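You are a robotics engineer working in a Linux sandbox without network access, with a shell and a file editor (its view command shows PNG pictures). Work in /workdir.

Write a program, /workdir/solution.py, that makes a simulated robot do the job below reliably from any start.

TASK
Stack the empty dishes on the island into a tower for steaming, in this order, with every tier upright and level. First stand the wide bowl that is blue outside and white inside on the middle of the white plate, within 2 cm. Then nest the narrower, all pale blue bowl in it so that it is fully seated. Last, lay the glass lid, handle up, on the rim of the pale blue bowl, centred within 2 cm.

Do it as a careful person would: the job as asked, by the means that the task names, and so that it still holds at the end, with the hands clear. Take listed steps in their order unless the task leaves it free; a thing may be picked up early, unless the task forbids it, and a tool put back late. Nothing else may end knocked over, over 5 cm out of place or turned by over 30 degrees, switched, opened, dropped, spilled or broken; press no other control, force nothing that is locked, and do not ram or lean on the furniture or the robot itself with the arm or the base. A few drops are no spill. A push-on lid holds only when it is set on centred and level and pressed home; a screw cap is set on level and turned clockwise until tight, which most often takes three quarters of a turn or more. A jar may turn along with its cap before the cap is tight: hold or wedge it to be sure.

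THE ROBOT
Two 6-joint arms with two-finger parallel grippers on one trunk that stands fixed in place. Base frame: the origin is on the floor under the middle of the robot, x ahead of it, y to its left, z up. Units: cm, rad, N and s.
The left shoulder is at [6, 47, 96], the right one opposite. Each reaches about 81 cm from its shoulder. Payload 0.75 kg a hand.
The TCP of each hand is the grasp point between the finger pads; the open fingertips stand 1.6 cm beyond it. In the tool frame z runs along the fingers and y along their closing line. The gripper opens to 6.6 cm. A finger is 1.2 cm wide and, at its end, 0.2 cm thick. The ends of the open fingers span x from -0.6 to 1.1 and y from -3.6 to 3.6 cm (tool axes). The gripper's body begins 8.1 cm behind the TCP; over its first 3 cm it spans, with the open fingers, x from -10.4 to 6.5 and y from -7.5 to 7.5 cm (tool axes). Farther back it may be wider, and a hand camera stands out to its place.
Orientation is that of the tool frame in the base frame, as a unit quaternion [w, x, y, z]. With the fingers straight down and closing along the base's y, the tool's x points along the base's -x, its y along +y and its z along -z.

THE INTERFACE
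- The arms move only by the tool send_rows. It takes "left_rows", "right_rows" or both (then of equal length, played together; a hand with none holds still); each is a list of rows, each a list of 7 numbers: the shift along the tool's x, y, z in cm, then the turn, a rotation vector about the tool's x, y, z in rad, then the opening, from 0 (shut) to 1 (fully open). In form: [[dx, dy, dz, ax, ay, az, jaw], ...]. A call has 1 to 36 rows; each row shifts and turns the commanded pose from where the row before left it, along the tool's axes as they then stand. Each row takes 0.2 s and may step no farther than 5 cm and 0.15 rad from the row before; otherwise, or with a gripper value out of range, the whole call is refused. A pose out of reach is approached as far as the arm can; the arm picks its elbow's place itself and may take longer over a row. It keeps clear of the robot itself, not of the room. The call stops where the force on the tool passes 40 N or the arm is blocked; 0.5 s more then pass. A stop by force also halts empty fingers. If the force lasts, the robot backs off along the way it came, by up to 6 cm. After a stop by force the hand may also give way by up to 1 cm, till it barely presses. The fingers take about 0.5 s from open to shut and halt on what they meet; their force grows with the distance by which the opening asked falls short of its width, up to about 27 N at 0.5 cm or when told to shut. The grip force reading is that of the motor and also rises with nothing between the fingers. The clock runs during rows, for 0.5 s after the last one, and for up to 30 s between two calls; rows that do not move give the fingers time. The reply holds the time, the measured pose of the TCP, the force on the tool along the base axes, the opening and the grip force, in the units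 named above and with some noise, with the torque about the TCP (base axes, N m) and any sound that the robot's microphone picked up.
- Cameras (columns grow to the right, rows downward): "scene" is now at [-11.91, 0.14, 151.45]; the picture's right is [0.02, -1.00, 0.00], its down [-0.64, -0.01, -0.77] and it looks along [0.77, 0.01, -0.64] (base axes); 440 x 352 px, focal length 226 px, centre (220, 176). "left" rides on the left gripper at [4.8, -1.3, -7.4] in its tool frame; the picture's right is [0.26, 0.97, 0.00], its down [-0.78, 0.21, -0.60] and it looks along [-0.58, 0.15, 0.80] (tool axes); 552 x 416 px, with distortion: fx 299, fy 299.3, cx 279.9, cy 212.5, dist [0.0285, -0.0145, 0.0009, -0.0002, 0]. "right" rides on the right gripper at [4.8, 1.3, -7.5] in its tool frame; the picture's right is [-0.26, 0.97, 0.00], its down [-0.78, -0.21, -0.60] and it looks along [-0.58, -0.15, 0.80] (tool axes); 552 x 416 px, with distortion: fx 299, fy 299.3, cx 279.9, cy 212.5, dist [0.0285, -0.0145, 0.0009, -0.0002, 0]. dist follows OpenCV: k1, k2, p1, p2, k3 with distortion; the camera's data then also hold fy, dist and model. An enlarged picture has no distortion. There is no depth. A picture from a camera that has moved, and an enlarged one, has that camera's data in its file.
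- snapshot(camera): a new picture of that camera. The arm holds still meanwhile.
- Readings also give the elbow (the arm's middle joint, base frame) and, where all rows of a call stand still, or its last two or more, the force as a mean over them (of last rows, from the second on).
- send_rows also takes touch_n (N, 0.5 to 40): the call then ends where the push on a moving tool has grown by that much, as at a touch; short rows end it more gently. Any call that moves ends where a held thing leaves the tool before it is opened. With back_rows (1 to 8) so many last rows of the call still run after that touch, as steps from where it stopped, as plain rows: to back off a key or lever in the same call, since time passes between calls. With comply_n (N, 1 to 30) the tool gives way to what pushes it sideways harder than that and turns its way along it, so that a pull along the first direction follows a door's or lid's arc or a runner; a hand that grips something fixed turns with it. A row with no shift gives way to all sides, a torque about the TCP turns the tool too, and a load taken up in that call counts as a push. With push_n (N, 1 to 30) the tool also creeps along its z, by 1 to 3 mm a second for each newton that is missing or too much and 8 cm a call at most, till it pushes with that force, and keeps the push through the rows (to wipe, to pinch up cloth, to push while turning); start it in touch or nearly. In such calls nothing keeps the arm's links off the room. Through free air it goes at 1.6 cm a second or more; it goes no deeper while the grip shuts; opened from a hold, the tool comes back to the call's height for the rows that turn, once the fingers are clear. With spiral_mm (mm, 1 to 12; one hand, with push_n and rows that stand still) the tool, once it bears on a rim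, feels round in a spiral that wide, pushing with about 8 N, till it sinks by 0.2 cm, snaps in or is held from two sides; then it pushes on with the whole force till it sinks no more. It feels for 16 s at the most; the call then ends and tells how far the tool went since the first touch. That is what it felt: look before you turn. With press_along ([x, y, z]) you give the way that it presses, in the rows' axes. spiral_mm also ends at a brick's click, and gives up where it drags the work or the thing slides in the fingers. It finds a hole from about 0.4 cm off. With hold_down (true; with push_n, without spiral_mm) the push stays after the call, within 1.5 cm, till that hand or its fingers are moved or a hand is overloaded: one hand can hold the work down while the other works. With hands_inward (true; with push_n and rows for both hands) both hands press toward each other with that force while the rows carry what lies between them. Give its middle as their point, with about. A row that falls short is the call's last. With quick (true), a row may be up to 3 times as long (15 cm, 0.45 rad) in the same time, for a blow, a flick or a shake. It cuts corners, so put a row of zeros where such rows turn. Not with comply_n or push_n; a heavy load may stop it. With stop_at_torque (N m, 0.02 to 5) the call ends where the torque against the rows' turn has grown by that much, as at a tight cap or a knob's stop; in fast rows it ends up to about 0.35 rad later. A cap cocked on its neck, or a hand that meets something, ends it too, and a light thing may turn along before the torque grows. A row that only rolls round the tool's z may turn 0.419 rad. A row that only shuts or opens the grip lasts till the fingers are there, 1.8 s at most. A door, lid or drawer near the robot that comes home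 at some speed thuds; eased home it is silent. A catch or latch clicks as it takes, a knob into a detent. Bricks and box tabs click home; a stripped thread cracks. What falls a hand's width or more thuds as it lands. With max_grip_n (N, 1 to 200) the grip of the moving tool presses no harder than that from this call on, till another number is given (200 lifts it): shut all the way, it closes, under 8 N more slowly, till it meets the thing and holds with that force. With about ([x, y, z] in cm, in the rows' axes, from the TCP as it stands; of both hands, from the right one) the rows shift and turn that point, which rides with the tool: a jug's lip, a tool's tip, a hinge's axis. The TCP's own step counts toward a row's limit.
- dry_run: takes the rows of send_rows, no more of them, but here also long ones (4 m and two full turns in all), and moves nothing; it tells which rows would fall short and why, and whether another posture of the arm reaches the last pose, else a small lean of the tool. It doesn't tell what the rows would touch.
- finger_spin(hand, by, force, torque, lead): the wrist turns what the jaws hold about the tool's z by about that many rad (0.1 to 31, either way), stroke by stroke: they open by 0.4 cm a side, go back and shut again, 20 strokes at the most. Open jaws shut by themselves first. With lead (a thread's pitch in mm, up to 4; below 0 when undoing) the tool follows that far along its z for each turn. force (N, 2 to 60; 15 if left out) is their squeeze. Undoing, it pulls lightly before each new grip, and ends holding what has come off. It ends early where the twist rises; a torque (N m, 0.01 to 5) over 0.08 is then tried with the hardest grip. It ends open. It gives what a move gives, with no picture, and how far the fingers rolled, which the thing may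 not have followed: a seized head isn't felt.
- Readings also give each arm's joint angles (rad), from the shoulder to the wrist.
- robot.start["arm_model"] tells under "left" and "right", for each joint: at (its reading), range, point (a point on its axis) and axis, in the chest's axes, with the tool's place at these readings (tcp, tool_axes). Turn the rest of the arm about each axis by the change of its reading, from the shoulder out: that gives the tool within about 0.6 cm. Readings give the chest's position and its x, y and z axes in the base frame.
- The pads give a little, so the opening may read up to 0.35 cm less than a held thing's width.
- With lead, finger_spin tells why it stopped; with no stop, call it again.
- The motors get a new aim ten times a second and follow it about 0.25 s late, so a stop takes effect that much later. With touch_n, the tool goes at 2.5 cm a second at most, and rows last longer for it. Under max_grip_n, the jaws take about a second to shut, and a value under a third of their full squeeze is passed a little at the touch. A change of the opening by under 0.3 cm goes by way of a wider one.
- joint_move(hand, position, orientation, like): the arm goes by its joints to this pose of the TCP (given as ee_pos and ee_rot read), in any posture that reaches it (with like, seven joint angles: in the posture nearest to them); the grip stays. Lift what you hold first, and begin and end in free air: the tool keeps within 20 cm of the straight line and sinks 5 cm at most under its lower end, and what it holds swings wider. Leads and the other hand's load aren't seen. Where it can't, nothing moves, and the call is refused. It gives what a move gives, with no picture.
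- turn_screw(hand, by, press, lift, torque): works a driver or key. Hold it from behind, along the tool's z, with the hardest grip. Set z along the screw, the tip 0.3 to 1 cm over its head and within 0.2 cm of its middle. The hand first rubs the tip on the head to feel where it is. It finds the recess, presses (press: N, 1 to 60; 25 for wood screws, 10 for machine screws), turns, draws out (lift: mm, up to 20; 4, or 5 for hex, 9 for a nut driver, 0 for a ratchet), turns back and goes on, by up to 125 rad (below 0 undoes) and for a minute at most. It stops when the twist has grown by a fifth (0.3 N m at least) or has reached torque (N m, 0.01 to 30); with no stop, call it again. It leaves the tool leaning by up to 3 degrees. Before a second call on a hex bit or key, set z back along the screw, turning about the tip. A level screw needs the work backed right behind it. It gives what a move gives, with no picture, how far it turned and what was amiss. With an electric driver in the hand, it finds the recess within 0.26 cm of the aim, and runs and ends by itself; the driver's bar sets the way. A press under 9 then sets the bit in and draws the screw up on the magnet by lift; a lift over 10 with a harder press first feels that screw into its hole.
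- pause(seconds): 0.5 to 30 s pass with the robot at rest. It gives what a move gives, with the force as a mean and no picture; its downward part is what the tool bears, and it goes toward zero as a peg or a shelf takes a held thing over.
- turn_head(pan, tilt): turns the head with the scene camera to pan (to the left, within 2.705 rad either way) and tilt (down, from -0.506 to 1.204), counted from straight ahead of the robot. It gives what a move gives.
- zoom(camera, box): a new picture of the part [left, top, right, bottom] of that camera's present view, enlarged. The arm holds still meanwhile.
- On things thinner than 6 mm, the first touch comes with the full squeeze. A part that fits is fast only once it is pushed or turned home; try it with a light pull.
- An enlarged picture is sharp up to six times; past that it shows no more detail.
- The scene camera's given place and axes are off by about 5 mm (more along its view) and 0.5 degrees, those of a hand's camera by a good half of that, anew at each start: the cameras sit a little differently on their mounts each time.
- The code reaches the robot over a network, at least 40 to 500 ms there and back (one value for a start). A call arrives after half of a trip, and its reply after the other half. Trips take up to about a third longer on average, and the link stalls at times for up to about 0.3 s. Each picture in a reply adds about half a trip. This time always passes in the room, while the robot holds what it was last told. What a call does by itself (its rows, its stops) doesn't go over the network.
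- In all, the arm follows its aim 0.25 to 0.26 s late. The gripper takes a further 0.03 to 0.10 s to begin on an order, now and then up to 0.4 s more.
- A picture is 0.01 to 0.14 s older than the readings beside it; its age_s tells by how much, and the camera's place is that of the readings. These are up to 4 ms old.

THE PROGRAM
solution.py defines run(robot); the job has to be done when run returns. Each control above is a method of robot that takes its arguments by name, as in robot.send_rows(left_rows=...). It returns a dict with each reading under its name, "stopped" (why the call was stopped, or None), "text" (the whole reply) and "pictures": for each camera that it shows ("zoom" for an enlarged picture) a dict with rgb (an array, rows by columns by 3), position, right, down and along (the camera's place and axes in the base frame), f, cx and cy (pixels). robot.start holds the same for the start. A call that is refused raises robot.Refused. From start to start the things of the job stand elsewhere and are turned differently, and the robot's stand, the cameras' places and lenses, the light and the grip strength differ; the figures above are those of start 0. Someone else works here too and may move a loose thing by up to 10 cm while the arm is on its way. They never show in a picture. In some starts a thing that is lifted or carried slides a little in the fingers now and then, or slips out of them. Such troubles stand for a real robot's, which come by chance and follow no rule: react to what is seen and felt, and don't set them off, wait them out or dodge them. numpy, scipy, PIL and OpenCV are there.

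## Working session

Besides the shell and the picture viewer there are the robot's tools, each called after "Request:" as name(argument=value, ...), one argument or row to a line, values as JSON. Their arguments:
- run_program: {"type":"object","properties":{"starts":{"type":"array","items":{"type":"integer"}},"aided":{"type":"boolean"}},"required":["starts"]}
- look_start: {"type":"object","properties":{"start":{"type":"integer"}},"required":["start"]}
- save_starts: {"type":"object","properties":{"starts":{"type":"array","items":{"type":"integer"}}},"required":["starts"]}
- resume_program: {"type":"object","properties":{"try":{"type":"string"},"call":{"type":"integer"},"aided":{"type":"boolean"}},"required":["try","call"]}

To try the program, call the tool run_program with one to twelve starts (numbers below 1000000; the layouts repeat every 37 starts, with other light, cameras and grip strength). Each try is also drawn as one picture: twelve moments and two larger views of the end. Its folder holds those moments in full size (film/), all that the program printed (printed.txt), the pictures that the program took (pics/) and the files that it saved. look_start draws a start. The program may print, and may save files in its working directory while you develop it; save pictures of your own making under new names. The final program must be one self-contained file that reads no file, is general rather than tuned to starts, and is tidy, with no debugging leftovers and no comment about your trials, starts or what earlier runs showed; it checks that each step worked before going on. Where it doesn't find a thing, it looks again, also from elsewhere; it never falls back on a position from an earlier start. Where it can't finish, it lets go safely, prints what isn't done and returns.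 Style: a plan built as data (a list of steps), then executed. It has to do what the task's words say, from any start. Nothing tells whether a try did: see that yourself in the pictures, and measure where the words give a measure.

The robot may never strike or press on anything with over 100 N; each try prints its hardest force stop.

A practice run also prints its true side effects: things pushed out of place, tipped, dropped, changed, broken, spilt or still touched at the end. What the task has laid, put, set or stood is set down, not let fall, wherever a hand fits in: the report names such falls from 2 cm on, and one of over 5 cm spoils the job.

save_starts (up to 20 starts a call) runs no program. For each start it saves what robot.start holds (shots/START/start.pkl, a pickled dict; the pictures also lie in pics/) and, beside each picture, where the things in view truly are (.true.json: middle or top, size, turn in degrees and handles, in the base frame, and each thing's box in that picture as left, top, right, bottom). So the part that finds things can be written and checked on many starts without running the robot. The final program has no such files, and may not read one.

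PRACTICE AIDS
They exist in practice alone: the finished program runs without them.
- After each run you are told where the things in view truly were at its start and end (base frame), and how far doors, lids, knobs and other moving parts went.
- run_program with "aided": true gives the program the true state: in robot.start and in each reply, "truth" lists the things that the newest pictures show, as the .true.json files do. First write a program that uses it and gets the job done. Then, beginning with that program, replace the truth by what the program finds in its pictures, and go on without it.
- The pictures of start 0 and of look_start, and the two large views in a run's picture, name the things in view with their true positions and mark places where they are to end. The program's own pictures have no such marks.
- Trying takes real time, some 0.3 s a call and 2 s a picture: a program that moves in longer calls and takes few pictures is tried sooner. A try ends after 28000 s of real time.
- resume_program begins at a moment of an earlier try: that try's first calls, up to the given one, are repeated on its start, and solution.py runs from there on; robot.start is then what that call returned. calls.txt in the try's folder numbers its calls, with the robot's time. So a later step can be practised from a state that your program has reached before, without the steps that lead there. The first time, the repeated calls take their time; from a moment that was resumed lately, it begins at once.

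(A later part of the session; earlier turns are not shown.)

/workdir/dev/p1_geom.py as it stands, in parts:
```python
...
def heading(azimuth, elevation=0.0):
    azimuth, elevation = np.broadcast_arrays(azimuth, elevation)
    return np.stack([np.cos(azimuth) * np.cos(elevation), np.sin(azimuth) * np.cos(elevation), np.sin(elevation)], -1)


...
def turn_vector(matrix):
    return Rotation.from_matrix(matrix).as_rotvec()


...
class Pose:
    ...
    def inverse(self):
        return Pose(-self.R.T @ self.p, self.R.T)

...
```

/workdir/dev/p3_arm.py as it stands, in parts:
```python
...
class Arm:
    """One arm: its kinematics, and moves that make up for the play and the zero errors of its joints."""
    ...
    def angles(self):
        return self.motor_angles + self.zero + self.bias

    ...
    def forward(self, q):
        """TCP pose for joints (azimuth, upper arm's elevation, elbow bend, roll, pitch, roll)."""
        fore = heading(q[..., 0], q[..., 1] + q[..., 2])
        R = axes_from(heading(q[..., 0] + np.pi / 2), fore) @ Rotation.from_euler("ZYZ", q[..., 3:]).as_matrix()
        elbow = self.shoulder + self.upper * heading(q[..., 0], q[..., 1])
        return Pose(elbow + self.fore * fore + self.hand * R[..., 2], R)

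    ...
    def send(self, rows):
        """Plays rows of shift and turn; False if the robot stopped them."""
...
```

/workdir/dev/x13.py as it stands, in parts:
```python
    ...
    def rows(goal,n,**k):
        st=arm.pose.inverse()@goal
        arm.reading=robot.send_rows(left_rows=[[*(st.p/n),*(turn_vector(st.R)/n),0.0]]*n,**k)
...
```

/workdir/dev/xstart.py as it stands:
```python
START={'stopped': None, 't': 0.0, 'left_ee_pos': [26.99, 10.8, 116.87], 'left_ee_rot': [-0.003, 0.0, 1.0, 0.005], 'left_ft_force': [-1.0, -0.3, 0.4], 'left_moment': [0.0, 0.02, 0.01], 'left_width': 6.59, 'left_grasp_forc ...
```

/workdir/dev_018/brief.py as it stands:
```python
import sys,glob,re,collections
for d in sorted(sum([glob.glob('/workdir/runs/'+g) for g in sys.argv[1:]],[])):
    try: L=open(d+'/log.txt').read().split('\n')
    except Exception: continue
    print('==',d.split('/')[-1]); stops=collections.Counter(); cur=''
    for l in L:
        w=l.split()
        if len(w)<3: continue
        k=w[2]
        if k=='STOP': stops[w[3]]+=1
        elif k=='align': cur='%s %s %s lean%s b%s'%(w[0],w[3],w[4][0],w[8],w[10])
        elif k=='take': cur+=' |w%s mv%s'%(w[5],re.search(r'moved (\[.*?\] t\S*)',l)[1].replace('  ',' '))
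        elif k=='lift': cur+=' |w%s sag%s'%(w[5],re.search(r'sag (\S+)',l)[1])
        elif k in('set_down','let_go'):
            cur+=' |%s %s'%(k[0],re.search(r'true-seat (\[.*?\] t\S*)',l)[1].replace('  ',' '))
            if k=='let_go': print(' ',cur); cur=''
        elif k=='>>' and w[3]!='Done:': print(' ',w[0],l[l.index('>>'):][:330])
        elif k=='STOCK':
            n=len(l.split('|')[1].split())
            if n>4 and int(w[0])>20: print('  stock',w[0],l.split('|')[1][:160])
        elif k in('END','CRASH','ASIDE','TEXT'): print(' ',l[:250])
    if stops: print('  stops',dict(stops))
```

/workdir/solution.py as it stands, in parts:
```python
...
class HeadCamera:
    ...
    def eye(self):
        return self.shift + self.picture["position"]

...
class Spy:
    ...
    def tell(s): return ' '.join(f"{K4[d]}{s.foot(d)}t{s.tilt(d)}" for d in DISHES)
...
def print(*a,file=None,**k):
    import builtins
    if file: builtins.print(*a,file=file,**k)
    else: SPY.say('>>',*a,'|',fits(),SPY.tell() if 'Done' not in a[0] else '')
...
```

```bash
cd /workdir/dev; python3 brief.py '024*'; cut -c1-200 ../runs/024_start38/log.txt | head -120
```

```text
== 024_start38
  22 >> wide blue and white bowl: it has been moved | C0.18/140 side[66.9 10.3 91.4]t0 cere[51.8 -9.5 91.4]t0 pale[53.   28.6  91.45]t0 sauc[ 69.  -11.4  91.4]t0
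   |l [-15.1 -19.8 -0.6] t0
  stock 35  S1.00/113 C0.14/251 C0.22/201 P0.94/265 L0.62/246 L0.62/248 C0.99/236
  69 >> wide blue and white bowl: the arm was stopped while carrying it |  side[66.9 10.3 91.4]t0 cere[59.3 -1.8 94.1]t2 pale[53.   28.6  91.45]t0 sauc[ 69.  -11.4  91.4]t0
  39 cere l lean-45 b0.68>0.67 |w1.31 mv[-0.1 0.4 0.1] t2 |slid0.5 |w0.29 sag10 |l [7.22 6.41 0. ] t0
  93 cere l lean-45 b0.73>0.66 |w1.27 mv[-0.2 0.  0.1] t2 |slid0.1 |w1.10 sag17 |s [ 0.2 -0.1 0.2] t2 |l [ 0.3 -0.2 0. ] t0
  173 344s   SLID bring_pale [ 0.2 -1.2  0.1] h 10.0 t 3 w 0.57 since 10.1s
  191 >> pale blue bowl: its place is out of reach | P0.82/137 side[67.1 10.3 91.4]t0 cere[67.4 10.1 92. ]t0 pale[67.   10.6  94.55]t1 sauc[ 69.  -11.4  91.4]t0
  155 pale l lean-50 b1.04>0.63 |w0.99 mv[0.5 0.3 0.2] t5 |slid-0.3 |w0.72 sag5 |w0.48 sag13 |l [ 11.81 -16.68  1.45] t0
  237 532s   SLID bring_sauc [ 1.1  0.5 -0.9] h 5.3 t 0 w 3.62 since 8.0s
  222 sauc r lean-55 b0.70>0.80 |w3.65 mv[-0.3 0.3 0. ] t0 |slid0.8 |w3.65 sag1 |s [ 0.5 -1. -0. ] t0 |l [ 0.6 -1. -0. ] t0
  275 583s   SLID bring_sauc [ 0.5 -1.6 -0.7] h 13.3 t 2 w 3.56 since 10.6s
  260 sauc l lean-55 b0.95>0.71 |w3.68 mv[0. 0. 0.] t0 |slid0.2 |w3.68 sag0 |s [ 0.1 -0.3 0. ] t1 |l [ 0.1 -0.2 0. ] t0
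  320 677s   SLID bring_sauc [ 0.   1.5 -0.2] h 12.7 t 0 w 3.58 since 17.3s
  302 sauc l lean-55 b0.73>0.97 |w3.61 mv[ 0. -0.1 0. ] t0 |slid0.0 |w3.60 sag1 |s [ 0.5 -1.3 0.2] t1 |l [ 0.5 -1.3 -0. ] t0
  346 pale l lean-35 b0.66>1.75 |w0.97 mv[ 0.5 -0.7 0.7] t14 |slid0.8 |w0.46 sag6 |s [ 1.1 -1.4  0.15] t3 |l [ 1.  -1.6  0.05] t0
  402 cere l lean-40 b0.80>0.63 |w1.15 mv[ 0.7 -0.4 0. ] t0 |slid-0.1 |w1.00 sag9 |s [ 0.2 -0.3 0.2] t3 |l [ 0.4 -0.5 0. ] t0
  472 996s   SLID bring_pale [ 0.5 -1.8  0.2] h 11.6 t 2 w 0.73 since 13.7s
  458 pale l lean-50 b0.93>0.63 |w0.79 mv[ 0.4 -0.4 0.1] t3 |slid-0.0 |w0.76 sag3 |s [ 0. -0.2 0.1] t2 |l [ 0. -0.2 0. ] t0
  537 1170s   SLID bring_sauc [ 0.2 -1.4 -0.2] h 13.6 t 1 w 3.59 since 10.9s
  520 sauc l lean-65 b1.09>0.66 |w3.59 mv[0. 0. 0.] t0 |slid0.5 |w3.59 sag1 |s [-0.3 0.2 0. ] t0 |l [-0.3 0.2 0. ] t0
  END 564 1239s off [0.5, 0.2, 0.4] z [92.0, 92.85, 101.2] ['0', '0', '0', '0']
  stops {'lift_cere': 7, 'bring_cere': 6, 'bring_pale': 10, 'set_down_pale': 2, 'lift_pale': 1}
4 7s >> Done: park the arms |  
10 7s STOCK side[-0.4  1.2  0. ] t0/0 cere[-0.9  1.2  0. ] t0/0 pale[-0.2  1.3 -0. ] t0/0 sauc[-0.9  1.1  0. ] t0/0 | S1.00/113 C0.98/255 P0.93/265 L0.80/244
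18 7s STOCK side[-0.3  1.2  0. ] t0/0 cere[-0.8  1.2  0. ] t0/0 pale[-0.1  1.3 -0. ] t0/0 sauc[-0.8  1.1  0. ] t0/0 | S1.00/113 C0.98/254 P0.95/263 L0.77/247 S1.00/113 C0.97/255 P0.94/266 L0.78/245
18 7s >> Done: find the dishes |  
22 18s >> wide blue and white bowl: it has been moved | C0.18/140 side[66.9 10.3 91.4]t0 cere[51.8 -9.5 91.4]t0 pale[53.   28.6  91.45]t0 sauc[ 69.  -11.4  91.4]t0
28 29s   let_go   cere w 6.60 true-seat [-15.1 -19.8  -0.6] t0 est [-20.09 -24.92  -0.6 ] t0 | 
35 29s STOCK side[-0.3  1.2  0. ] t0/0 pale[-0.1  1.3 -0. ] t0/0 sauc[-0.8  1.1  0. ] t0/0 cere[-0.7  1.2  0. ] t0/0 | S1.00/113 C0.14/251 C0.22/201 P0.94/265 L0.62/246 L0.62/248 C0.99/236
39 37s   align    cere left cost 2.5 lean -45 bend 0.68>0.67 bias [-1.1  0.2 -0.1  3.2  0.   2.8] | C0.90/166 C0.86/188
50 50s   take     cere w 1.31 moved [-0.1  0.4  0.1] t2 | C0.95/233 C0.96/201
55 54s   try_hold cere w 1.13 true-seat [-15.1 -18.8   1.8] t12 est [-15.16 -18.93   1.5 ] t12 slid 0.5 | C0.93/224 C0.93/225
60 60s   STOP lift_cere stopped in row 7 (left hand): 
63 72s   lift     cere w 0.29 true-seat [-15.3 -18.7   5.6] t1 est [-15.53 -18.82   5.45] t0 slid 1.9 sag 10 | C0.94/223 C0.92/224 C0.95/209
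64 74s   STOP bring_cere stopped in row 6 (left hand): 
65 78s   STOP bring_cere stopped in row 14 (left hand):
66 81s   STOP bring_cere stopped in row 15 (left hand):
67 86s   STOP bring_cere stopped in row 23 (left hand):
68 88s   STOP bring_cere stopped in row 6 (left hand): 
69 90s   STOP bring_cere stopped in row 6 (left hand): 
69 90s >> wide blue and white bowl: the arm was stopped while carrying it |  side[66.9 10.3 91.4]t0 cere[59.3 -1.8 94.1]t2 pale[53.   28.6  91.45]t0 sauc[ 69.  -11.4  91.4]t0
70 93s   STOP lift_cere stopped in row 13 (left hand):
71 96s   STOP lift_cere stopped in row 15 (left hand):
72 100s   STOP lift_cere stopped in row 15 (left hand):
73 106s   STOP lift_cere stopped in row 31 (left hand):
74 112s   STOP lift_cere stopped in row 24 (left hand):
75 117s   STOP lift_cere stopped in row 25 (left hand):
77 133s   put_back cere w 0.29 true-seat [7.32 6.41 0.1 ] t2 est [6.86 8.14 3.13] t2 | 
85 147s   let_go   cere w 6.62 true-seat [7.22 6.41 0.  ] t0 est [6.86 8.14 3.13] t2 | 
89 147s STOCK side[-0.3  1.2  0. ] t0/0 pale[-0.1  1.3 -0. ] t0/0 sauc[-0.8  1.1  0. ] t0/0 cere[-0.6  1.1  0. ] t0/0 | S0.95/84 C0.95/216 P0.94/266 L0.81/200
93 154s   align    cere left cost 2.6 lean -45 bend 0.73>0.66 bias [-1.2  0.1 -0.1  3.7 -0.3  2.8] | C0.92/48 C0.88/190
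104 167s   take     cere w 1.27 moved [-0.2  0.   0.1] t2 | C0.96/169 C0.92/171
110 183s   try_hold cere w 1.09 true-seat [ -9.3 -11.    1.2] t17 est [ -9.38 -11.07   1.01] t17 slid 0.1 | C0.93/162 C0.93/160
115 203s   lift     cere w 1.10 true-seat [ -9.5 -11.1   5.8] t3 est [ -9.68 -11.2    5.44] t0 slid 0.0 sag 17 | C0.93/167
124 245s   bring    cere w 1.08 true-seat [-1.2  0.3  5.2] t1 est [-1.32  0.24  5.23] t1 | C0.96/187 S0.96/84 C0.97/179 S0.98/82
136 295s   press    cere w 1.07 true-seat [ 0.2 -0.1  0.2] t2 est [-0.35  0.38  2.06] t1 | C0.97/173
137 295s   set_down cere w 1.07 true-seat [ 0.2 -0.1  0.2] t2 est [ 0.47 -0.12 -0.  ] t1 | C0.99/172
145 309s   let_go   cere w 6.52 true-seat [ 0.3 -0.2  0. ] t0 est [ 0.47 -0.12 -0.  ] t1 | 
149 309s STOCK side[-0.3  1.2  0. ] t0/0 pale[-0.1  1.3 -0. ] t0/0 sauc[-0.8  1.1  0. ] t0/0 cere[-0.3  1.1  0. ] t0/0 | S0.86/78 C0.98/191 P0.95/265 L0.81/262
149 309s >> Done: stand the wide bowl on the plate |  
151 309s ASIDE [43.   5.  91.4] 3.984961376056944
155 316s   align    pale left cost 3.6 lean -50 bend 1.04>0.63 bias [-1.5 -0.2 -0.1  3.6 -1.2  3. ] | P0.95/261 P0.91/253
166 330s   take     pale w 0.99 moved [0.5 0.3 0.2] t5 | P0.89/261 P0.88/228
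171 334s   try_hold pale w 0.72 true-seat [-13.8  17.8   2.6] t7 est [-13.89  17.92   2.91] t6 slid -0.3 | P0.71/226 P0.70/226 P0.73/226 P0.72/226
172 336s   lift     pale w 0.72 true-seat [-15.1  18.2   8.2] t1 est [-15.2   18.19   8.47] t1 slid -0.3 sag 5 | 
173 344s   SLID bring_pale [ 0.2 -1.2  0.1] h 10.0 t 3 w 0.57 since 10.1s
178 374s   STOP bring_pale stopped in row 28 (left hand):
181 386s   STOP bring_pale stopped in row 15 (left hand):
183 388s   bring    pale w 0.50 true-seat [-2.5  1.8  8.2] t2 est [-2.7   1.67  8.37] t2 | P0.82/179 C0.96/146 P0.81/171 C0.92/147
187 409s   STOP set_down_pale stopped in row 6 (left hand): 
191 418s >> pale blue bowl: its place is out of reach | P0.82/137 side[67.1 10.3 91.4]t0 cere[67.4 10.1 92. ]t0 pale[67.   10.6  94.55]t1 sauc[ 69.  -11.4  91.4]t0
193 433s   lift     pale w 0.48 true-seat [ 11.51 -17.68  10.15] t3 est [ 10.78 -16.56  10.53] t0 slid -0.2 sag 13 | 
194 436s   STOP bring_pale stopped in row 13 (left hand):
195 440s   STOP bring_pale stopped in row 13 (left hand):
196 443s   STOP bring_pale stopped in row 15 (left hand):
197 447s   STOP bring_pale stopped in row 15 (left hand):
198 450s   STOP bring_pale stopped in row 15 (left hand):
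199 453s   STOP bring_pale stopped in row 13 (left hand):
204 487s   put_back pale w 0.48 true-seat [ 11.71 -16.38   1.65] t4 est [ 10.09 -15.04   8.14] t1 | 
212 501s   let_go   pale w 6.60 true-seat [ 11.81 -16.68   1.45] t0 est [ 10.09 -15.04   8.14] t1 | 
216 501s STOCK side[-0.2  1.2  0. ] t0/0 pale[-0.3  1.   0. ] t0/0 sauc[-0.8  1.1  0. ] t0/0 cere[-0.2  1.1  0. ] t0/0 | S0.88/75 C0.83/149 P0.96/200 L0.80/262
216 501s >> Done: nest the pale bowl in the wide bowl |  
218 501s ASIDE [47.  -3.  91.4] 3.112942541831537
222 509s   align    sauc right cost 1.6 lean -55 bend 0.70>0.80 bias [ 0.7  0.  -0.1 -0.2  1.1 -1.4] | L0.69/222 L0.81/307
232 522s   take     sauc w 3.65 moved [-0.3  0.3  0. ] t0 | L0.68/205 L0.72/158
235 524s   try_hold sauc w 3.65 true-seat [21.2 -8.5  4. ] t1 est [20.92 -7.47  3.52] t2 slid 0.8 | L0.74/156 L0.76/156
236 526s   lift     sauc w 3.65 true-seat [20.8 -8.8  5.5] t1 est [20.55 -7.85  4.96] t1 slid 0.8 sag 1 | 
237 532s   SLID bring_sauc [ 1.1  0.5 -0.9] h 5.3 t 0 w 3.62 since 8.0s
238 532s   bring    sauc w 3.62 true-seat [ 0.1 -2.   5.4] t0 est [-0.35 -0.85  5.05] t1 | L0.72/284 L0.72/283
243 538s   press    sauc w 3.62 true-seat [ 0.5 -1.  -0. ] t0 est [-0.27 -0.16  1.37] t0 | L0.73/279 L0.73/280
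244 538s   set_down sauc w 3.62 true-seat [ 0.5 -1.  -0. ] t0 est [ 0.03  0.21 -0.  ] t1 | L0.72/279
252 551s   let_go   sauc w 6.62 true-seat [ 0.6 -1.  -0. ] t0 est [ 0.03  0.21 -0.  ] t1 | 
256 551s STOCK side[-0.2  1.2  0. ] t0/0 pale[-0.3  1.1  0. ] t0/0 sauc[-0.8  1.2  0. ] t0/0 cere[-0.2  1.1  0. ] t0/0 | S0.99/76 C0.96/122 P0.97/201 L0.86/353
260 557s   align    sauc left cost 1.4 lean -55 bend 0.95>0.71 bias [-1.6 -0.1 -0.1  3.5 -1.1  3.2] | L0.80/347 L0.78/312
270 569s   take     sauc w 3.68 moved [0. 0. 0.] t0 | L0.77/287 L0.78/272
273 572s   try_hold sauc w 3.68 true-seat [-17.1 -17.3  -6.1] t0 est [-17.2  -17.18  -6.42] t1 slid 0.2 | L0.79/245
274 575s   lift     sauc w 3.68 true-seat [-19.3 -15.3   3.1] t1 est [-19.34 -15.16   2.86] t0 slid 0.2 sag 0 | 
275 583s   SLID bring_sauc [ 0.5 -1.6 -0.7] h 13.3 t 2 w 3.56 since 10.6s
277 587s   bring    sauc w 3.56 true-seat [-1.7  0.3  3.4] t2 est [-1.48  0.24  3.26] t2 | L0.89/167 C0.96/105
284 616s   press    sauc w 3.56 true-seat [ 0.1 -0.3  0. ] t1 est [-0.58  0.3   1.62] t0 | L0.81/170
285 616s   set_down sauc w 3.56 true-seat [ 0.1 -0.3  0. ] t1 est [ 0.32 -0.26 -0.  ] t2 | L0.82/159
292 628s   let_go   sauc w 6.57 true-seat [ 0.1 -0.2  0. ] t0 est [ 0.32 -0.26 -0.  ] t2 | 
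296 628s STOCK side[-0.2  1.2  0. ] t0/0 pale[-0.7  1.   0. ] t0/0 sauc[-0.5  1.   0. ] t0/0 cere[-0.2  1.1  0. ] t0/0 | S0.97/71 C0.92/91 P0.73/111 L0.81/259
296 628s >> Done: lay the lid on the pale bowl |  
298 628s ASIDE [47.   1.  91.4] 4.138254448982444
302 635s   align    sauc left cost 1.4 lean -55 bend 0.73>0.97 bias [-1.6 -0.  -0.1  3.5 -1.1  3.4] | L0.78/227 L0.86/316
312 645s   take     sauc w 3.61 moved [ 0.  -0.1  0. ] t0 | L0.82/246 L0.79/150
316 660s   try_hold sauc w 3.60 true-seat [16.5 12.4 13.4] t1 est [16.3  13.44 13.27] t1 slid 0.0 | L0.77/166
318 665s   lift     sauc w 3.60 true-seat [16.7 12.6 13.3] t1 est [16.49 13.65 13.21] t1 slid 0.0 sag 1 | 
320 677s   SLID bring_sauc [ 0.   1.5 -0.2] h 12.7 t 0 w 3.58 since 17.3s
321 677s   bring    sauc w 3.58 true-seat [-1.5  0.9 12.7] t0 est [-1.91  1.93 12.51] t1 | L0.80/265
327 686s   press    sauc w 3.59 true-seat [ 0.5 -1.3  0.2] t1 est [-0.07 -0.04  1.43] t0 | L0.70/255 L0.70/255
328 686s   set_down sauc w 3.59 true-seat [ 0.5 -1.3  0.2] t1 est [ 0.14 -0.17 -0.  ] t1 | L0.75/255
336 698s   let_go   sauc w 6.61 true-seat [ 0.5 -1.3 -0. ] t0 est [ 0.14 -0.17 -0.  ] t1 | 
340 698s STOCK side[-0.2  1.2  0. ] t0/0 pale[-0.4  1.1  0. ] t0/0 sauc[-0.7  1.2  0. ] t0/0 cere[-0.2  1.   0. ] t0/0 | S1.00/76 C0.94/122 P0.96/200 L0.78/353
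342 698s ASIDE [44.  22.  91.4] 5.827409544338291
346 707s   align    pale left cost 2.2 lean -35 bend 0.66>1.75 bias [-1.6 -0.1 -0.1  3.4 -1.2  3.5] | P0.78/99 P0.95/239
357 724s   take     pale w 0.97 moved [ 0.5 -0.7  0.7] t14 | P0.93/200 P0.87/159
363 742s   try_hold pale w 0.79 true-seat [21.3  -8.7   4.45] t7 est [20.47 -7.74  4.79] t6 slid 0.8 | P0.84/182 P0.84/184
367 770s   STOP lift_pale stopped in row 18 (left hand):
369 777s   lift     pale w 0.46 true-seat [18.2  -6.6   8.85] t5 est [17.48 -6.13  9.68] t1 slid 0.8 sag 6 | 
370 778s   STOP bring_pale stopped in row 4 (left hand): 
372 787s   STOP bring_pale stopped in row 4 (left hand): 
379 810s   bring    pale w 0.46 true-seat [ 0.6  -1.1   9.85] t1 est [ 0.08  0.02 10.14] t0 | P0.76/294 P0.78/280
385 818s   press    pale w 0.46 true-seat [ 1.1  -1.4   0.15] t3 est [-0.01  0.09  1.34] t1 | P0.82/283
386 818s   set_down pale w 0.46 true-seat [ 1.1  -1.4   0.15] t3 est [ 0.65 -0.22 -0.  ] t2 | P0.85/278
394 828s   let_go   pale w 6.60 true-seat [ 1.   -1.6   0.05] t0 est [ 0.65 -0.22 -0.  ] t2 | 
398 828s STOCK side[-0.2  1.2  0. ] t0/0 pale[-0.3  1.3 -0. ] t0/0 sauc[-0.7  1.2  0. ] t0/0 cere[-0.3  1.1  0. ] t0/0 | S0.96/77 C0.98/197 P0.95/300 L0.79/353
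402 833s   align    cere left cost 2.1 lean -40 bend 0.80>0.63 bias [-1.6 -0.1 -0.2  3.5 -1.1  3.5] | C0.92/170 C0.99/149
412 846s   take     cere w 1.15 moved [ 0.7 -0.4  0. ] t0 | C0.97/197 C0.95/173
418 864s   try_hold cere w 1.00 true-seat [-2.1  2.7  3.3] t7 est [-1.91  2.7   3.09] t8 slid -0.1 | C0.95/184 C0.97/182
423 879s   lift     cere w 1.00 true-seat [-2.3  2.6  4.2] t1 est [-2.32  2.52  4.23] t1 slid -0.3 sag 9 | C0.92/183
426 889s   bring    cere w 1.00 true-seat [-1.1  0.3  4.1] t1 est [-1.24  0.23  4.18] t0 | C0.92/168 S0.96/80
439 946s   press    cere w 0.98 true-seat [ 0.2 -0.3  0.2] t3 est [-0.69  0.18  1.28] t1 | C0.93/165
440 946s   set_down cere w 0.98 true-seat [ 0.2 -0.3  0.2] t3 est [ 0.32 -0.38 -0.  ] t2 | C0.92/166
448 960s   let_go   cere w 6.59 true-seat [ 0.4 -0.5  0. ] t0 est [ 0.32 -0.38 -0.  ] t2 | 
452 960s STOCK side[-0.2  1.2  0. ] t0/0 pale[-0.3  1.2 -0. ] t0/0 sauc[-0.7  1.2  0. ] t0/0 cere[-0.4  1.1  0. ] t0/0 | S0.87/78 C0.99/192 P0.92/300 L0.79/353
454 960s ASIDE None inf
458 967s   align    pale left cost 3.6 lean -50 bend 0.93>0.63 bias [-1.6 -0.1 -0.2  3.5 -1.2  3.4] | P0.92/298 P0.85/259
468 981s   take     pale w 0.79 moved [ 0.4 -0.4  0.1] t3 | P0.90/283 P0.86/266
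470 982s   try_hold pale w 0.76 true-seat [-21.9  10.1   1. ] t3 est [-22.16  10.04   1.33] t3 slid -0.0 | P0.86/264
471 988s   lift     pale w 0.76 true-seat [-24.8  11.1   8.2] t1 est [-24.99  11.08   8.56] t1 slid -0.0 sag 3 | 
```

```bash
cd /workdir/dev; cat xstart.py | cut -c1-220 | head -30; cat x13.py; sed -n 108,120p ../runs/024_start38/calls.txt | cut -c1-250; ls ../runs/024_start38 ../runs/022_start38
```

```text
START={'stopped': None, 't': 0.0, 'left_ee_pos': [26.99, 10.8, 116.87], 'left_ee_rot': [-0.003, 0.0, 1.0, 0.005], 'left_ft_force': [-1.0, -0.3, 0.4], 'left_moment': [0.0, 0.02, 0.01], 'left_width': 6.59, 'left_grasp_forc

import pickle, types
np.set_printoptions(precision=2, suppress=True, linewidth=200)
def run(robot):
    out=open('log.txt','w')
    S=pickle.load(open('/workdir/shots/1/start.pkl','rb')) if False else START
    arm=Arm(types.SimpleNamespace(start=S),'left'); arm.robot=robot; arm.reading=robot.start; arm.opening=0
    def tell(tag):
        r=arm.reading; f=np.array(r['left_ft_force']); a=arm.angles
        print(tag.ljust(16),'t%.1f'%r['t'],'STOP' if r['stopped'] else 'ok  ','q',np.degrees(a[[0,1,2,4]]),'p',arm.pose.p,'Frad %.0f Fz %.0f |F| %.0f'%(f@heading(a[0]),f[2],np.linalg.norm(f)),'w',arm.width,(r['stopped'] or '')[:150],file=out,flush=True)
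    def jm(pose):
        try: arm.reading=robot.joint_move(hand='left',position=pose.p.tolist(),orientation=np.roll(Rotation.from_matrix(pose.R).as_quat(),1).tolist(),like=arm.reading['left_joint angles'])
        except robot.Refused as e: print('refused',e,file=out)
        arm.lead=np.zeros(6)
    def rows(goal,n,**k):
        st=arm.pose.inverse()@goal
        arm.reading=robot.send_rows(left_rows=[[*(st.p/n),*(turn_vector(st.R)/n),0.0]]*n,**k)
    base=arm.raised(arm.pose,7*UP)
    inward=-heading(arm.angles[0])
    def at(b):
        d=np.arange(-6,20,0.02); q=arm.joints(Pose(base.p+d[:,None]*inward,np.broadcast_to(base.R,(len(d),3,3))))
        return q[np.abs(q[:,2]+b).argmin()]
    def plain(q,rate=2.3):
        q0=arm.angles; n=int(np.abs(q-q0)[1:3].max()/np.radians(rate))+1
        return arm.follow(np.linspace(q0,q,n+1),False)
    def play_aims(aims):
        poses=arm.forward(np.array(aims)); rows=[]
        for i in range(1,len(aims)):
            st=poses[i-1].inverse()@poses[i]
            count = int(max(np.linalg.norm(st.p) / 4.5, np.linalg.norm(turn_vector(st.R)) / 0.14)) + 1
            rows+=[np.r_[st.p,turn_vector(st.R)]/count]*count
        return arm.send(rows)
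    def stairs(q,size,rest,back):
        q0=arm.angles; aims=[q0+arm.lead]+[q0]*rest
        n=int(np.abs(q-q0)[1:3].max()/np.radians(size))+1; d=(q-q0)/n; c=q0.copy()
        for i in range(n):
            for j in sorted((1,2),key=lambda j:-d[j]):
                e=np.zeros(6); e[j]=1; w=np.zeros(6); w[4]=1
                c=c+d[j]*(e+w); L=np.sign(d[j])*play(c)*e
                aims+=[c+L,c+L]+[c+(1-back)*L]*rest
        arm.lead=aims[-1]-c
        return play_aims(aims)
    for tag,f in (('s4 r1 b1',lambda q:stairs(q,4,1,1)),('plain',plain),('s4 r0',lambda q:stairs(q,4,0,0)),('s4 r2 b1',lambda q:stairs(q,4,2,1)),('s2.5 r1 b1',lambda q:stairs(q,2.5,1,1))):
        res=[]
        for rep in range(2):
            for a,b in ((0.5,0.75),(0.75,0.5)):
                for _ in range(5):
                    if np.abs(arm.angles-at(a))[1:3].max()<0.04 or stairs(at(a),4,2,1): break
                ok=f(at(b)); r=arm.reading
                res.append('%s F%.0f %s'%('ok  ' if ok else 'STOP',np.linalg.norm(r['left_ft_force']),np.degrees(arm.angles-at(b))[1:3].round(1)))
        print(tag,res,arm.width,r['t'],file=out,flush=True)
108 181.5 s zoom
109 182.9 s send_rows
110 183.0 s zoom
111 190.9 s send_rows
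112 198.8 s send_rows
113 201.4 s send_rows
114 201.5 s zoom
115 202.8 s send_rows
116 210.6 s send_rows
117 218.4 s send_rows
118 226.2 s send_rows
119 231.8 s send_rows
120 234.2 s send_rows
../runs/022_start38:
calls.txt
film
film.png
log.txt
printed.txt
solution.py

../runs/024_start38:
calls.txt
film
film.png
log.pkl
log.txt
pics
printed.txt
solution.py
```

```bash
cd /workdir/dev; cat > x14.py <<'E'

import pickle, types
np.set_printoptions(precision=2, suppress=True, linewidth=200)
def run(robot):
    out=open('log.txt','w'); D=[]
    arm=Arm(types.SimpleNamespace(start=START),'left'); arm.robot=robot; arm.reading=robot.start; arm.opening=0
    def torques():
        q=arm.angles; P=arm.forward(q); W=np.r_[arm.reading['left_ft_force'],arm.reading['left_moment']]
        J=np.array([np.r_[(arm.forward(q+1e-5*e).p-P.p)/100,turn_vector(arm.forward(q+1e-5*e).R@P.R.T)]/1e-5 for e in np.eye(6)])
        return J@W
    cmd=[arm.angles.copy()]
    def go(aims,tag):
        aims=[cmd[0]]+list(aims); poses=arm.forward(np.array(aims)); rows=[]
        for i in range(1,len(aims)):
            st=poses[i-1].inverse()@poses[i]; rows.append(np.r_[st.p,turn_vector(st.R)])
        ok=arm.send(rows); cmd[0]=aims[-1] if ok else arm.angles.copy()
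        r=arm.reading; f=np.array(r['left_ft_force'])
        D.append((tag,ok,cmd[0],arm.angles,torques(),f))
        print(tag.ljust(6),'ok  ' if ok else 'STOP','q',np.degrees(arm.angles[[1,2,4]]),'dev',np.degrees((cmd[0]-arm.angles)[[1,2,4]]),'tau',torques()[[1,2,4]],'Frad %.0f Fz %.0f'%(f@heading(arm.angles[0]),f[2]),(r['stopped'] or '')[:200],file=out,flush=True)
    E=np.eye(6)
    go([cmd[0]],'rest')
    for j,step,n in ((1,0.5,8),(1,-0.5,9),(1,0.5,3),(2,0.3,7),(2,-0.3,9),(2,0.3,2)):
        for _ in range(n): go([cmd[0]+np.radians(step)*E[j]],'j%d%+.1f'%(j,step))
    pickle.dump(D,open('log.pkl','wb'))
E
cat p1_geom.py p3_arm.py xstart.py x14.py > ../solution.py; python3 -c "import ast;ast.parse(open('../solution.py').read())"
```

```text
(no output)
```

Request:
resume_program(
  try="024_start38",
  call=115,
  aided=true,
)

```text
start 38: the program ran to its end; ended at 235 s after 39 calls; force stops 13, the hardest at 40 N; side effects: spare bowl is still touched; picture: runs/025_start38/film.png
truly, at the start (base frame, cm): cereal bowl middle [47.4, -14.6, 94.8], turned -172.0 degrees; side plate middle [66.9, 10.3, 92.4], turned 4.0 degrees; pale blue serving bowl middle [53.0, 28.6, 95.6], turned -90.0 degrees; spare bowl top [47.4, -14.6, 92.2], turned -172.0 degrees; saucepan lid middle [69.0, -11.4, 94.3], turned -90.0 degrees; vent key middle [43.1, -25.2, 92.0], slid to -0.0 (shut 0.0, open 0.2)
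truly, at the end (base frame, cm): cereal bowl middle [57.2, -0.5, 103.9], turned -148.0 degrees; side plate middle [67.1, 10.3, 92.4], turned 2.0 degrees; pale blue serving bowl middle [53.0, 28.6, 95.6], turned -90.0 degrees; spare bowl top [57.5, -0.7, 101.3], turned -148.0 degrees; saucepan lid middle [69.0, -11.4, 94.3], turned -90.0 degrees; skillet middle [53.3, -52.4, 100.5], turned 100.0 degrees; island spoon drawer middle [55.4, 6.0, 75.5], slid to 0.0 (shut 0.0, open 36.0); near burner grate middle [56.8, -52.1, 94.1], turned -90.0 degrees
truly, parts that move: vent key slides from 0 (shut) to 2 (open) mm: -0 at the start, -0 to -0 on the way, -0 at the end; island spoon drawer slides from 0 (shut) to 360 (open) mm: 0 at the start, 0 to 0 on the way, 0 at the end; downdraft vent slides from 0 (shut) to 200 (open) mm: -0 at the start, -0 to -0 on the way, -0 at the end
```

```bash
cat /workdir/runs/025_start38/log.txt
```

```text
rest   ok   q [ 45.59 -48.97  43.41] dev [-0.11  0.    0.  ] tau [-4.62  0.32 -1.74] Frad 17 Fz -5 
j1+0.5 ok   q [ 45.88 -48.97  43.41] dev [0.1 0.  0. ] tau [-3.43  2.73 -3.21] Frad 26 Fz -2 
j1+0.5 ok   q [ 46.39 -48.97  43.41] dev [0.08 0.   0.  ] tau [-3.87  2.97 -3.52] Frad 28 Fz -3 
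j1+0.5 ok   q [ 46.97 -48.97  43.35] dev [0.01 0.   0.06] tau [-2.19  4.74 -4.17] Frad 32 Fz 1 
j1+0.5 ok   q [ 47.37 -49.2   43.23] dev [0.11 0.23 0.17] tau [-4.92  0.13 -1.73] Frad 17 Fz -6 
j1+0.5 ok   q [ 47.88 -49.2   43.41] dev [0.09 0.23 0.  ] tau [-5.46 -0.2  -1.63] Frad 18 Fz -6 
j1+0.5 ok   q [ 48.57 -49.2   43.41] dev [-0.09  0.23  0.  ] tau [-3.21  2.93 -3.21] Frad 26 Fz -0 
j1+0.5 ok   q [ 49.14 -49.31  43.35] dev [-0.17  0.34  0.06] tau [-4.22  2.11 -3.01] Frad 25 Fz -2 
j1+0.5 ok   q [ 49.49 -49.31  43.23] dev [-0.01  0.34  0.17] tau [-3.8   1.89 -2.72] Frad 23 Fz -2 
j1-0.5 ok   q [ 49.55 -49.31  43.23] dev [-0.57  0.34  0.17] tau [-3.03  1.67 -2.16] Frad 19 Fz -1 
j1-0.5 ok   q [ 49.55 -49.48  43.  ] dev [-1.07  0.52  0.4 ] tau [-1.02  3.94 -3.1 ] Frad 24 Fz 3 
j1-0.5 ok   q [ 49.55 -49.48  43.  ] dev [-1.57  0.52  0.4 ] tau [-1.13  2.04 -1.85] Frad 14 Fz 1 
j1-0.5 ok   q [ 49.55 -49.48  42.95] dev [-2.07  0.52  0.46] tau [ 1.03  3.52 -2.09] Frad 15 Fz 5 
j1-0.5 ok   q [ 49.55 -49.71  42.83] dev [-2.57  0.74  0.57] tau [-0.58 -0.94  0.5 ] Frad -3 Fz -2 
j1-0.5 ok   q [ 49.55 -49.77  42.55] dev [-3.07  0.8   0.86] tau [-0.01 -0.87  0.62] Frad -4 Fz -1 
j1-0.5 ok   q [ 49.49 -49.77  42.66] dev [-3.51  0.8   0.74] tau [ 3.04  2.74 -0.82] Frad 4 Fz 6 
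j1-0.5 ok   q [ 48.74 -49.88  42.72] dev [-3.27  0.92  0.69] tau [-1.65 -3.89  2.39] Frad -14 Fz -5 
j1-0.5 ok   q [ 48.17 -49.77  42.95] dev [-3.19  0.8   0.46] tau [-1.66 -4.03  2.66] Frad -14 Fz -4 
j1+0.5 ok   q [ 48.17 -49.77  42.95] dev [-2.69  0.8   0.46] tau [-3.48 -5.87  3.44] Frad -17 Fz -8 
j1+0.5 ok   q [ 48.06 -49.77  42.95] dev [-2.08  0.8   0.46] tau [-3.62 -3.63  1.72] Frad -6 Fz -6 
j1+0.5 ok   q [ 48.06 -49.77  42.95] dev [-1.58  0.8   0.46] tau [-3.63 -2.66  1.02] Frad -1 Fz -6 
j2+0.3 ok   q [ 48.17 -49.2   43.41] dev [-1.69  0.53  0.  ] tau [-5.71 -7.61  3.95] Frad -19 Fz -12 
j2+0.3 ok   q [ 48.17 -49.2   43.35] dev [-1.69  0.83  0.06] tau [-4.67 -4.58  2.37] Frad -6 Fz -7 
j2+0.3 ok   q [ 48.17 -48.97  43.23] dev [-1.69  0.9   0.17] tau [-5.89 -7.55  3.96] Frad -18 Fz -12 
j2+0.3 ok   q [ 48.17 -48.79  42.72] dev [-1.69  1.03  0.69] tau [-1.42  1.38 -1.22] Frad 13 Fz 1 
j2+0.3 ok   q [ 48.17 -48.68  42.83] dev [-1.69  1.21  0.57] tau [-6.75 -7.65  3.66] Frad -16 Fz -13 
j2+0.3 ok   q [ 48.17 -48.11  43.23] dev [-1.69  0.94  0.17] tau [-5.22 -6.1   3.18] Frad -13 Fz -10 
j2+0.3 ok   q [ 48.17 -47.59  43.41] dev [-1.69  0.72  0.  ] tau [-4.13 -3.38  1.44] Frad -2 Fz -6 
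j2-0.3 ok   q [ 48.17 -47.59  43.12] dev [-1.69  0.42  0.29] tau [ 0.14  3.77 -2.69] Frad 20 Fz 4 
j2-0.3 ok   q [ 48.17 -48.11  42.66] dev [-1.69  0.64  0.74] tau [ 0.42  4.34 -2.99] Frad 22 Fz 5 
j2-0.3 ok   q [ 48.17 -48.39  42.72] dev [-1.69  0.63  0.69] tau [-1.66  0.62 -1.06] Frad 9 Fz -1 
j2-0.3 ok   q [ 48.17 -48.39  43.  ] dev [-1.69  0.33  0.4 ] tau [-2.41 -0.19 -0.68] Frad 7 Fz -3 
j2-0.3 ok   q [ 48.17 -48.51  43.  ] dev [-1.69  0.14  0.4 ] tau [ 0.72  3.73 -2.35] Frad 17 Fz 5 
j2-0.3 ok   q [ 48.17 -48.79  43.  ] dev [-1.69  0.13  0.4 ] tau [-0.58  2.91 -2.43] Frad 17 Fz 2 
j2-0.3 ok   q [ 48.17 -49.48  42.83] dev [-1.69  0.52  0.57] tau [-2.44 -0.36 -0.64] Frad 6 Fz -3 
j2-0.3 ok   q [ 48.17 -49.6   43.  ] dev [-1.69  0.33  0.4 ] tau [-3.   -1.74  0.23] Frad 1 Fz -5 
j2-0.3 ok   q [ 48.17 -50.    42.95] dev [-1.69  0.43  0.46] tau [ 0.    3.8  -2.67] Frad 20 Fz 4 
j2+0.3 ok   q [ 48.29 -50.    43.  ] dev [-1.81  0.73  0.4 ] tau [-5.13 -5.49  2.49] Frad -10 Fz -10 
j2+0.3 ok   q [ 48.29 -49.88  43.  ] dev [-1.81  0.92  0.4 ] tau [-4.98 -5.65  2.78] Frad -11 Fz -9 
```

```bash
cd /workdir/dev; python3 - <<'E'
s=open('x14.py').read()
s=s[:s.index("    go([cmd[0]],'rest')")]+'''    def tell(tag):
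        r=arm.reading; f=np.array(r['left_ft_force'])
        print(tag,'t%.2f'%r['t'],'q',np.degrees(arm.angles),'F',f,'M',r['left_moment'],'Frad %.0f'%(f@heading(arm.angles[0])),r['left_width'],r['left_grasp_force'],file=out,flush=True)
    for _ in range(8):
        arm.reading=robot.send_rows(left_rows=[[0,0,0,0,0,0,0]]); tell('row')
    print(arm.reading['text'][:900],file=out)
    for _ in range(6):
        arm.reading=robot.pause(seconds=1.0); tell('pause')
    for _ in range(8):
        arm.reading=robot.turn_head(pan=0.0,tilt=0.7); tell('head')
'''
open('x15.py','w').write(s)
E
cat p1_geom.py p3_arm.py xstart.py x15.py > ../solution.py
```

```text
(no output)
```

Request:
resume_program(
  try="024_start38",
  call=115,
)

```text
start 38: the program ran to its end; ended at 227 s after 22 calls; force stops 0; side effects: spare bowl is still touched; picture: runs/026_start38/film.png
truly, at the start (base frame, cm): cereal bowl middle [47.4, -14.6, 94.8], turned -172.0 degrees; side plate middle [66.9, 10.3, 92.4], turned 4.0 degrees; pale blue serving bowl middle [53.0, 28.6, 95.6], turned -90.0 degrees; spare bowl top [47.4, -14.6, 92.2], turned -172.0 degrees; saucepan lid middle [69.0, -11.4, 94.3], turned -90.0 degrees; vent key middle [43.1, -25.2, 92.0], slid to -0.0 (shut 0.0, open 0.2)
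truly, at the end (base frame, cm): cereal bowl middle [57.1, -0.8, 101.9], turned -150.0 degrees; side plate middle [67.1, 10.3, 92.4], turned 2.0 degrees; pale blue serving bowl middle [53.0, 28.6, 95.6], turned -90.0 degrees; saucepan lid middle [69.0, -11.4, 94.3], turned -90.0 degrees; island spoon drawer middle [55.4, 6.0, 75.5], slid to 0.0 (shut 0.0, open 36.0); skillet middle [53.3, -52.4, 100.5], turned 100.0 degrees; near burner grate middle [56.8, -52.1, 94.1], turned -90.0 degrees; downdraft vent middle [78.6, -25.6, 81.1], slid to -0.0 (shut 0.0, open 20.0)
truly, parts that move: vent key slides from 0 (shut) to 2 (open) mm: -0 at the start, -0 to -0 on the way, -0 at the end; island spoon drawer slides from 0 (shut) to 360 (open) mm: 0 at the start, 0 to 0 on the way, 0 at the end; downdraft vent slides from 0 (shut) to 200 (open) mm: -0 at the start, -0 to -0 on the way, -0 at the end
```

```bash
cat /workdir/runs/026_start38/log.txt | cut -c1-260
```

```text
row t203.40 q [-41.48  45.59 -49.2   17.69  43.23 -80.17] F [ 25.8 -22.1   0.6] M [0.47, 0.41, 0.12] Frad 34 1.06 32.9
row t204.20 q [-41.48  45.65 -49.2   17.69  43.23 -80.17] F [ 24.7 -21.    1. ] M [0.44, 0.39, 0.14] Frad 32 1.06 32.8
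row t205.00 q [-41.48  45.65 -49.31  17.69  43.23 -80.17] F [ 24.3 -20.4  -0.4] M [0.47, 0.37, 0.1] Frad 32 1.06 32.5
row t205.80 q [-41.48  45.65 -49.31  17.69  43.12 -80.17] F [ 21.8 -17.9  -0.5] M [0.43, 0.33, 0.11] Frad 28 1.06 33.3
row t206.60 q [-41.48  45.76 -49.31  17.69  43.12 -80.17] F [ 20.9 -17.8  -1.4] M [0.44, 0.36, 0.12] Frad 27 1.06 33.2
row t207.40 q [-41.48  45.76 -49.37  17.69  43.12 -80.17] F [ 20.2 -17.5  -2.1] M [0.37, 0.38, 0.08] Frad 27 1.06 33.3
row t208.20 q [-41.48  45.76 -49.37  17.81  43.12 -80.17] F [ 20.5 -15.7  -1.4] M [0.37, 0.28, 0.11] Frad 26 1.06 33.2
row t209.00 q [-41.48  45.88 -49.37  17.81  43.12 -80.17] F [ 19.  -15.8  -1.3] M [0.38, 0.3, 0.08] Frad 25 1.06 33.0
t: 209.0
left_ee_pos: [57.43, 7.05, 102.14]
left_ee_rot: [0.3, -0.242, 0.888, -0.25]
left_ft_force: [19.0, -15.8, -1.3]
left_mean force: [19.09, -16.28, -1.44]
left_moment: [0.38, 0.3, 0.08]
left_width: 1.06
left_grasp_force: 33.0
left_joint angles: [0.724, 0.574, 0.0, 1.059, -0.311, 0.752, 1.398]
left_elbow: [22.12, 33.2, 117.93]
right_ee_pos: [35.04, -51.6, 119.32]
right_ee_rot: [0.197, 0.076, 0.977, -0.016]
right_ft_force: [0.4, -0.7, 0.4]
right_mean force: [0.13, 0.49, -0.03]
right_moment: [-0.02, -0.01, -0.03]
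right_width: 6.61
right_grasp_force: 0.0
right_joint angles: [-0.157, -0.391, 0.0, 1.56, 0.0, 1.576, -0.003]
right_elbow: [-0.1, -46.18, 125.67]
left joints allow a turn about the tool's z of: [4.363, -1.571]
chest position: [0.01, -0.0, 96.02]
chest axes: [[1.0, 0.0, -0.0001], [0.0, 1.0, 0.0], [0.0001, 0.0, 1.0]]
head pan, tilt: [0.04, 0.611]
stops so far: 13, the hardest at 
pause t210.60 q [-41.48  45.88 -49.37  17.81  43.12 -80.17] F [ 16.4 -14.2  -2.9] M [0.36, 0.27, 0.07] Frad 22 1.06 32.8
pause t212.20 q [-41.48  45.99 -49.48  17.81  43.12 -80.17] F [ 15.9 -14.9  -2.4] M [0.34, 0.26, 0.06] Frad 22 1.06 32.4
pause t213.80 q [-41.48  45.99 -49.48  17.81  43.   -80.17] F [ 14.2 -11.9  -2.6] M [0.32, 0.24, 0.05] Frad 19 1.06 32.6
pause t215.30 q [-41.48  46.05 -49.48  17.81  43.   -80.17] F [ 14.3 -11.4  -3.3] M [0.26, 0.2, 0.01] Frad 18 1.06 33.3
pause t216.90 q [-41.48  46.05 -49.48  17.81  43.   -80.17] F [ 12.8 -11.2  -3.1] M [0.32, 0.25, 0.06] Frad 17 1.06 33.0
pause t218.50 q [-41.6   46.17 -49.6   17.81  43.   -80.17] F [11.1 -9.7 -4.3] M [0.34, 0.18, 0.03] Frad 15 1.06 33.3
head t219.70 q [-41.6   46.17 -49.6   17.81  43.   -80.17] F [10.  -9.8 -3.9] M [0.37, 0.12, 0.06] Frad 14 1.06 32.7
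head t220.80 q [-41.6   46.28 -49.6   17.81  43.   -80.17] F [ 9.6 -9.8 -4.3] M [0.33, 0.14, 0.06] Frad 14 1.06 32.9
head t221.80 q [-41.6   46.28 -49.6   17.81  43.   -80.17] F [ 9.7 -9.1 -5.2] M [0.33, 0.13, 0.03] Frad 13 1.06 32.6
head t222.90 q [-41.6   46.28 -49.6   17.81  43.   -80.17] F [ 9.4 -8.2 -3.5] M [0.33, 0.09, 0.04] Frad 12 1.06 33.2
head t224.00 q [-41.48  46.39 -49.6   17.81  43.   -80.17] F [ 9.2 -7.6 -4.3] M [0.3, 0.12, 0.06] Frad 12 1.06 32.8
head t225.10 q [-41.48  46.39 -49.6   17.81  43.   -80.17] F [10.3 -7.4 -4.8] M [0.31, 0.05, 0.02] Frad 13 1.06 32.8
head t226.20 q [-41.48  46.39 -49.6   17.81  43.   -80.17] F [ 7.8 -7.2 -3.5] M [0.31, 0.12, 0.01] Frad 11 1.06 32.7
head t227.30 q [-41.48  46.39 -49.6   17.81  43.   -80.17] F [ 7.7 -7.2 -3.2] M [0.29, 0.09, 0.01] Frad 11 1.06 33.1
```

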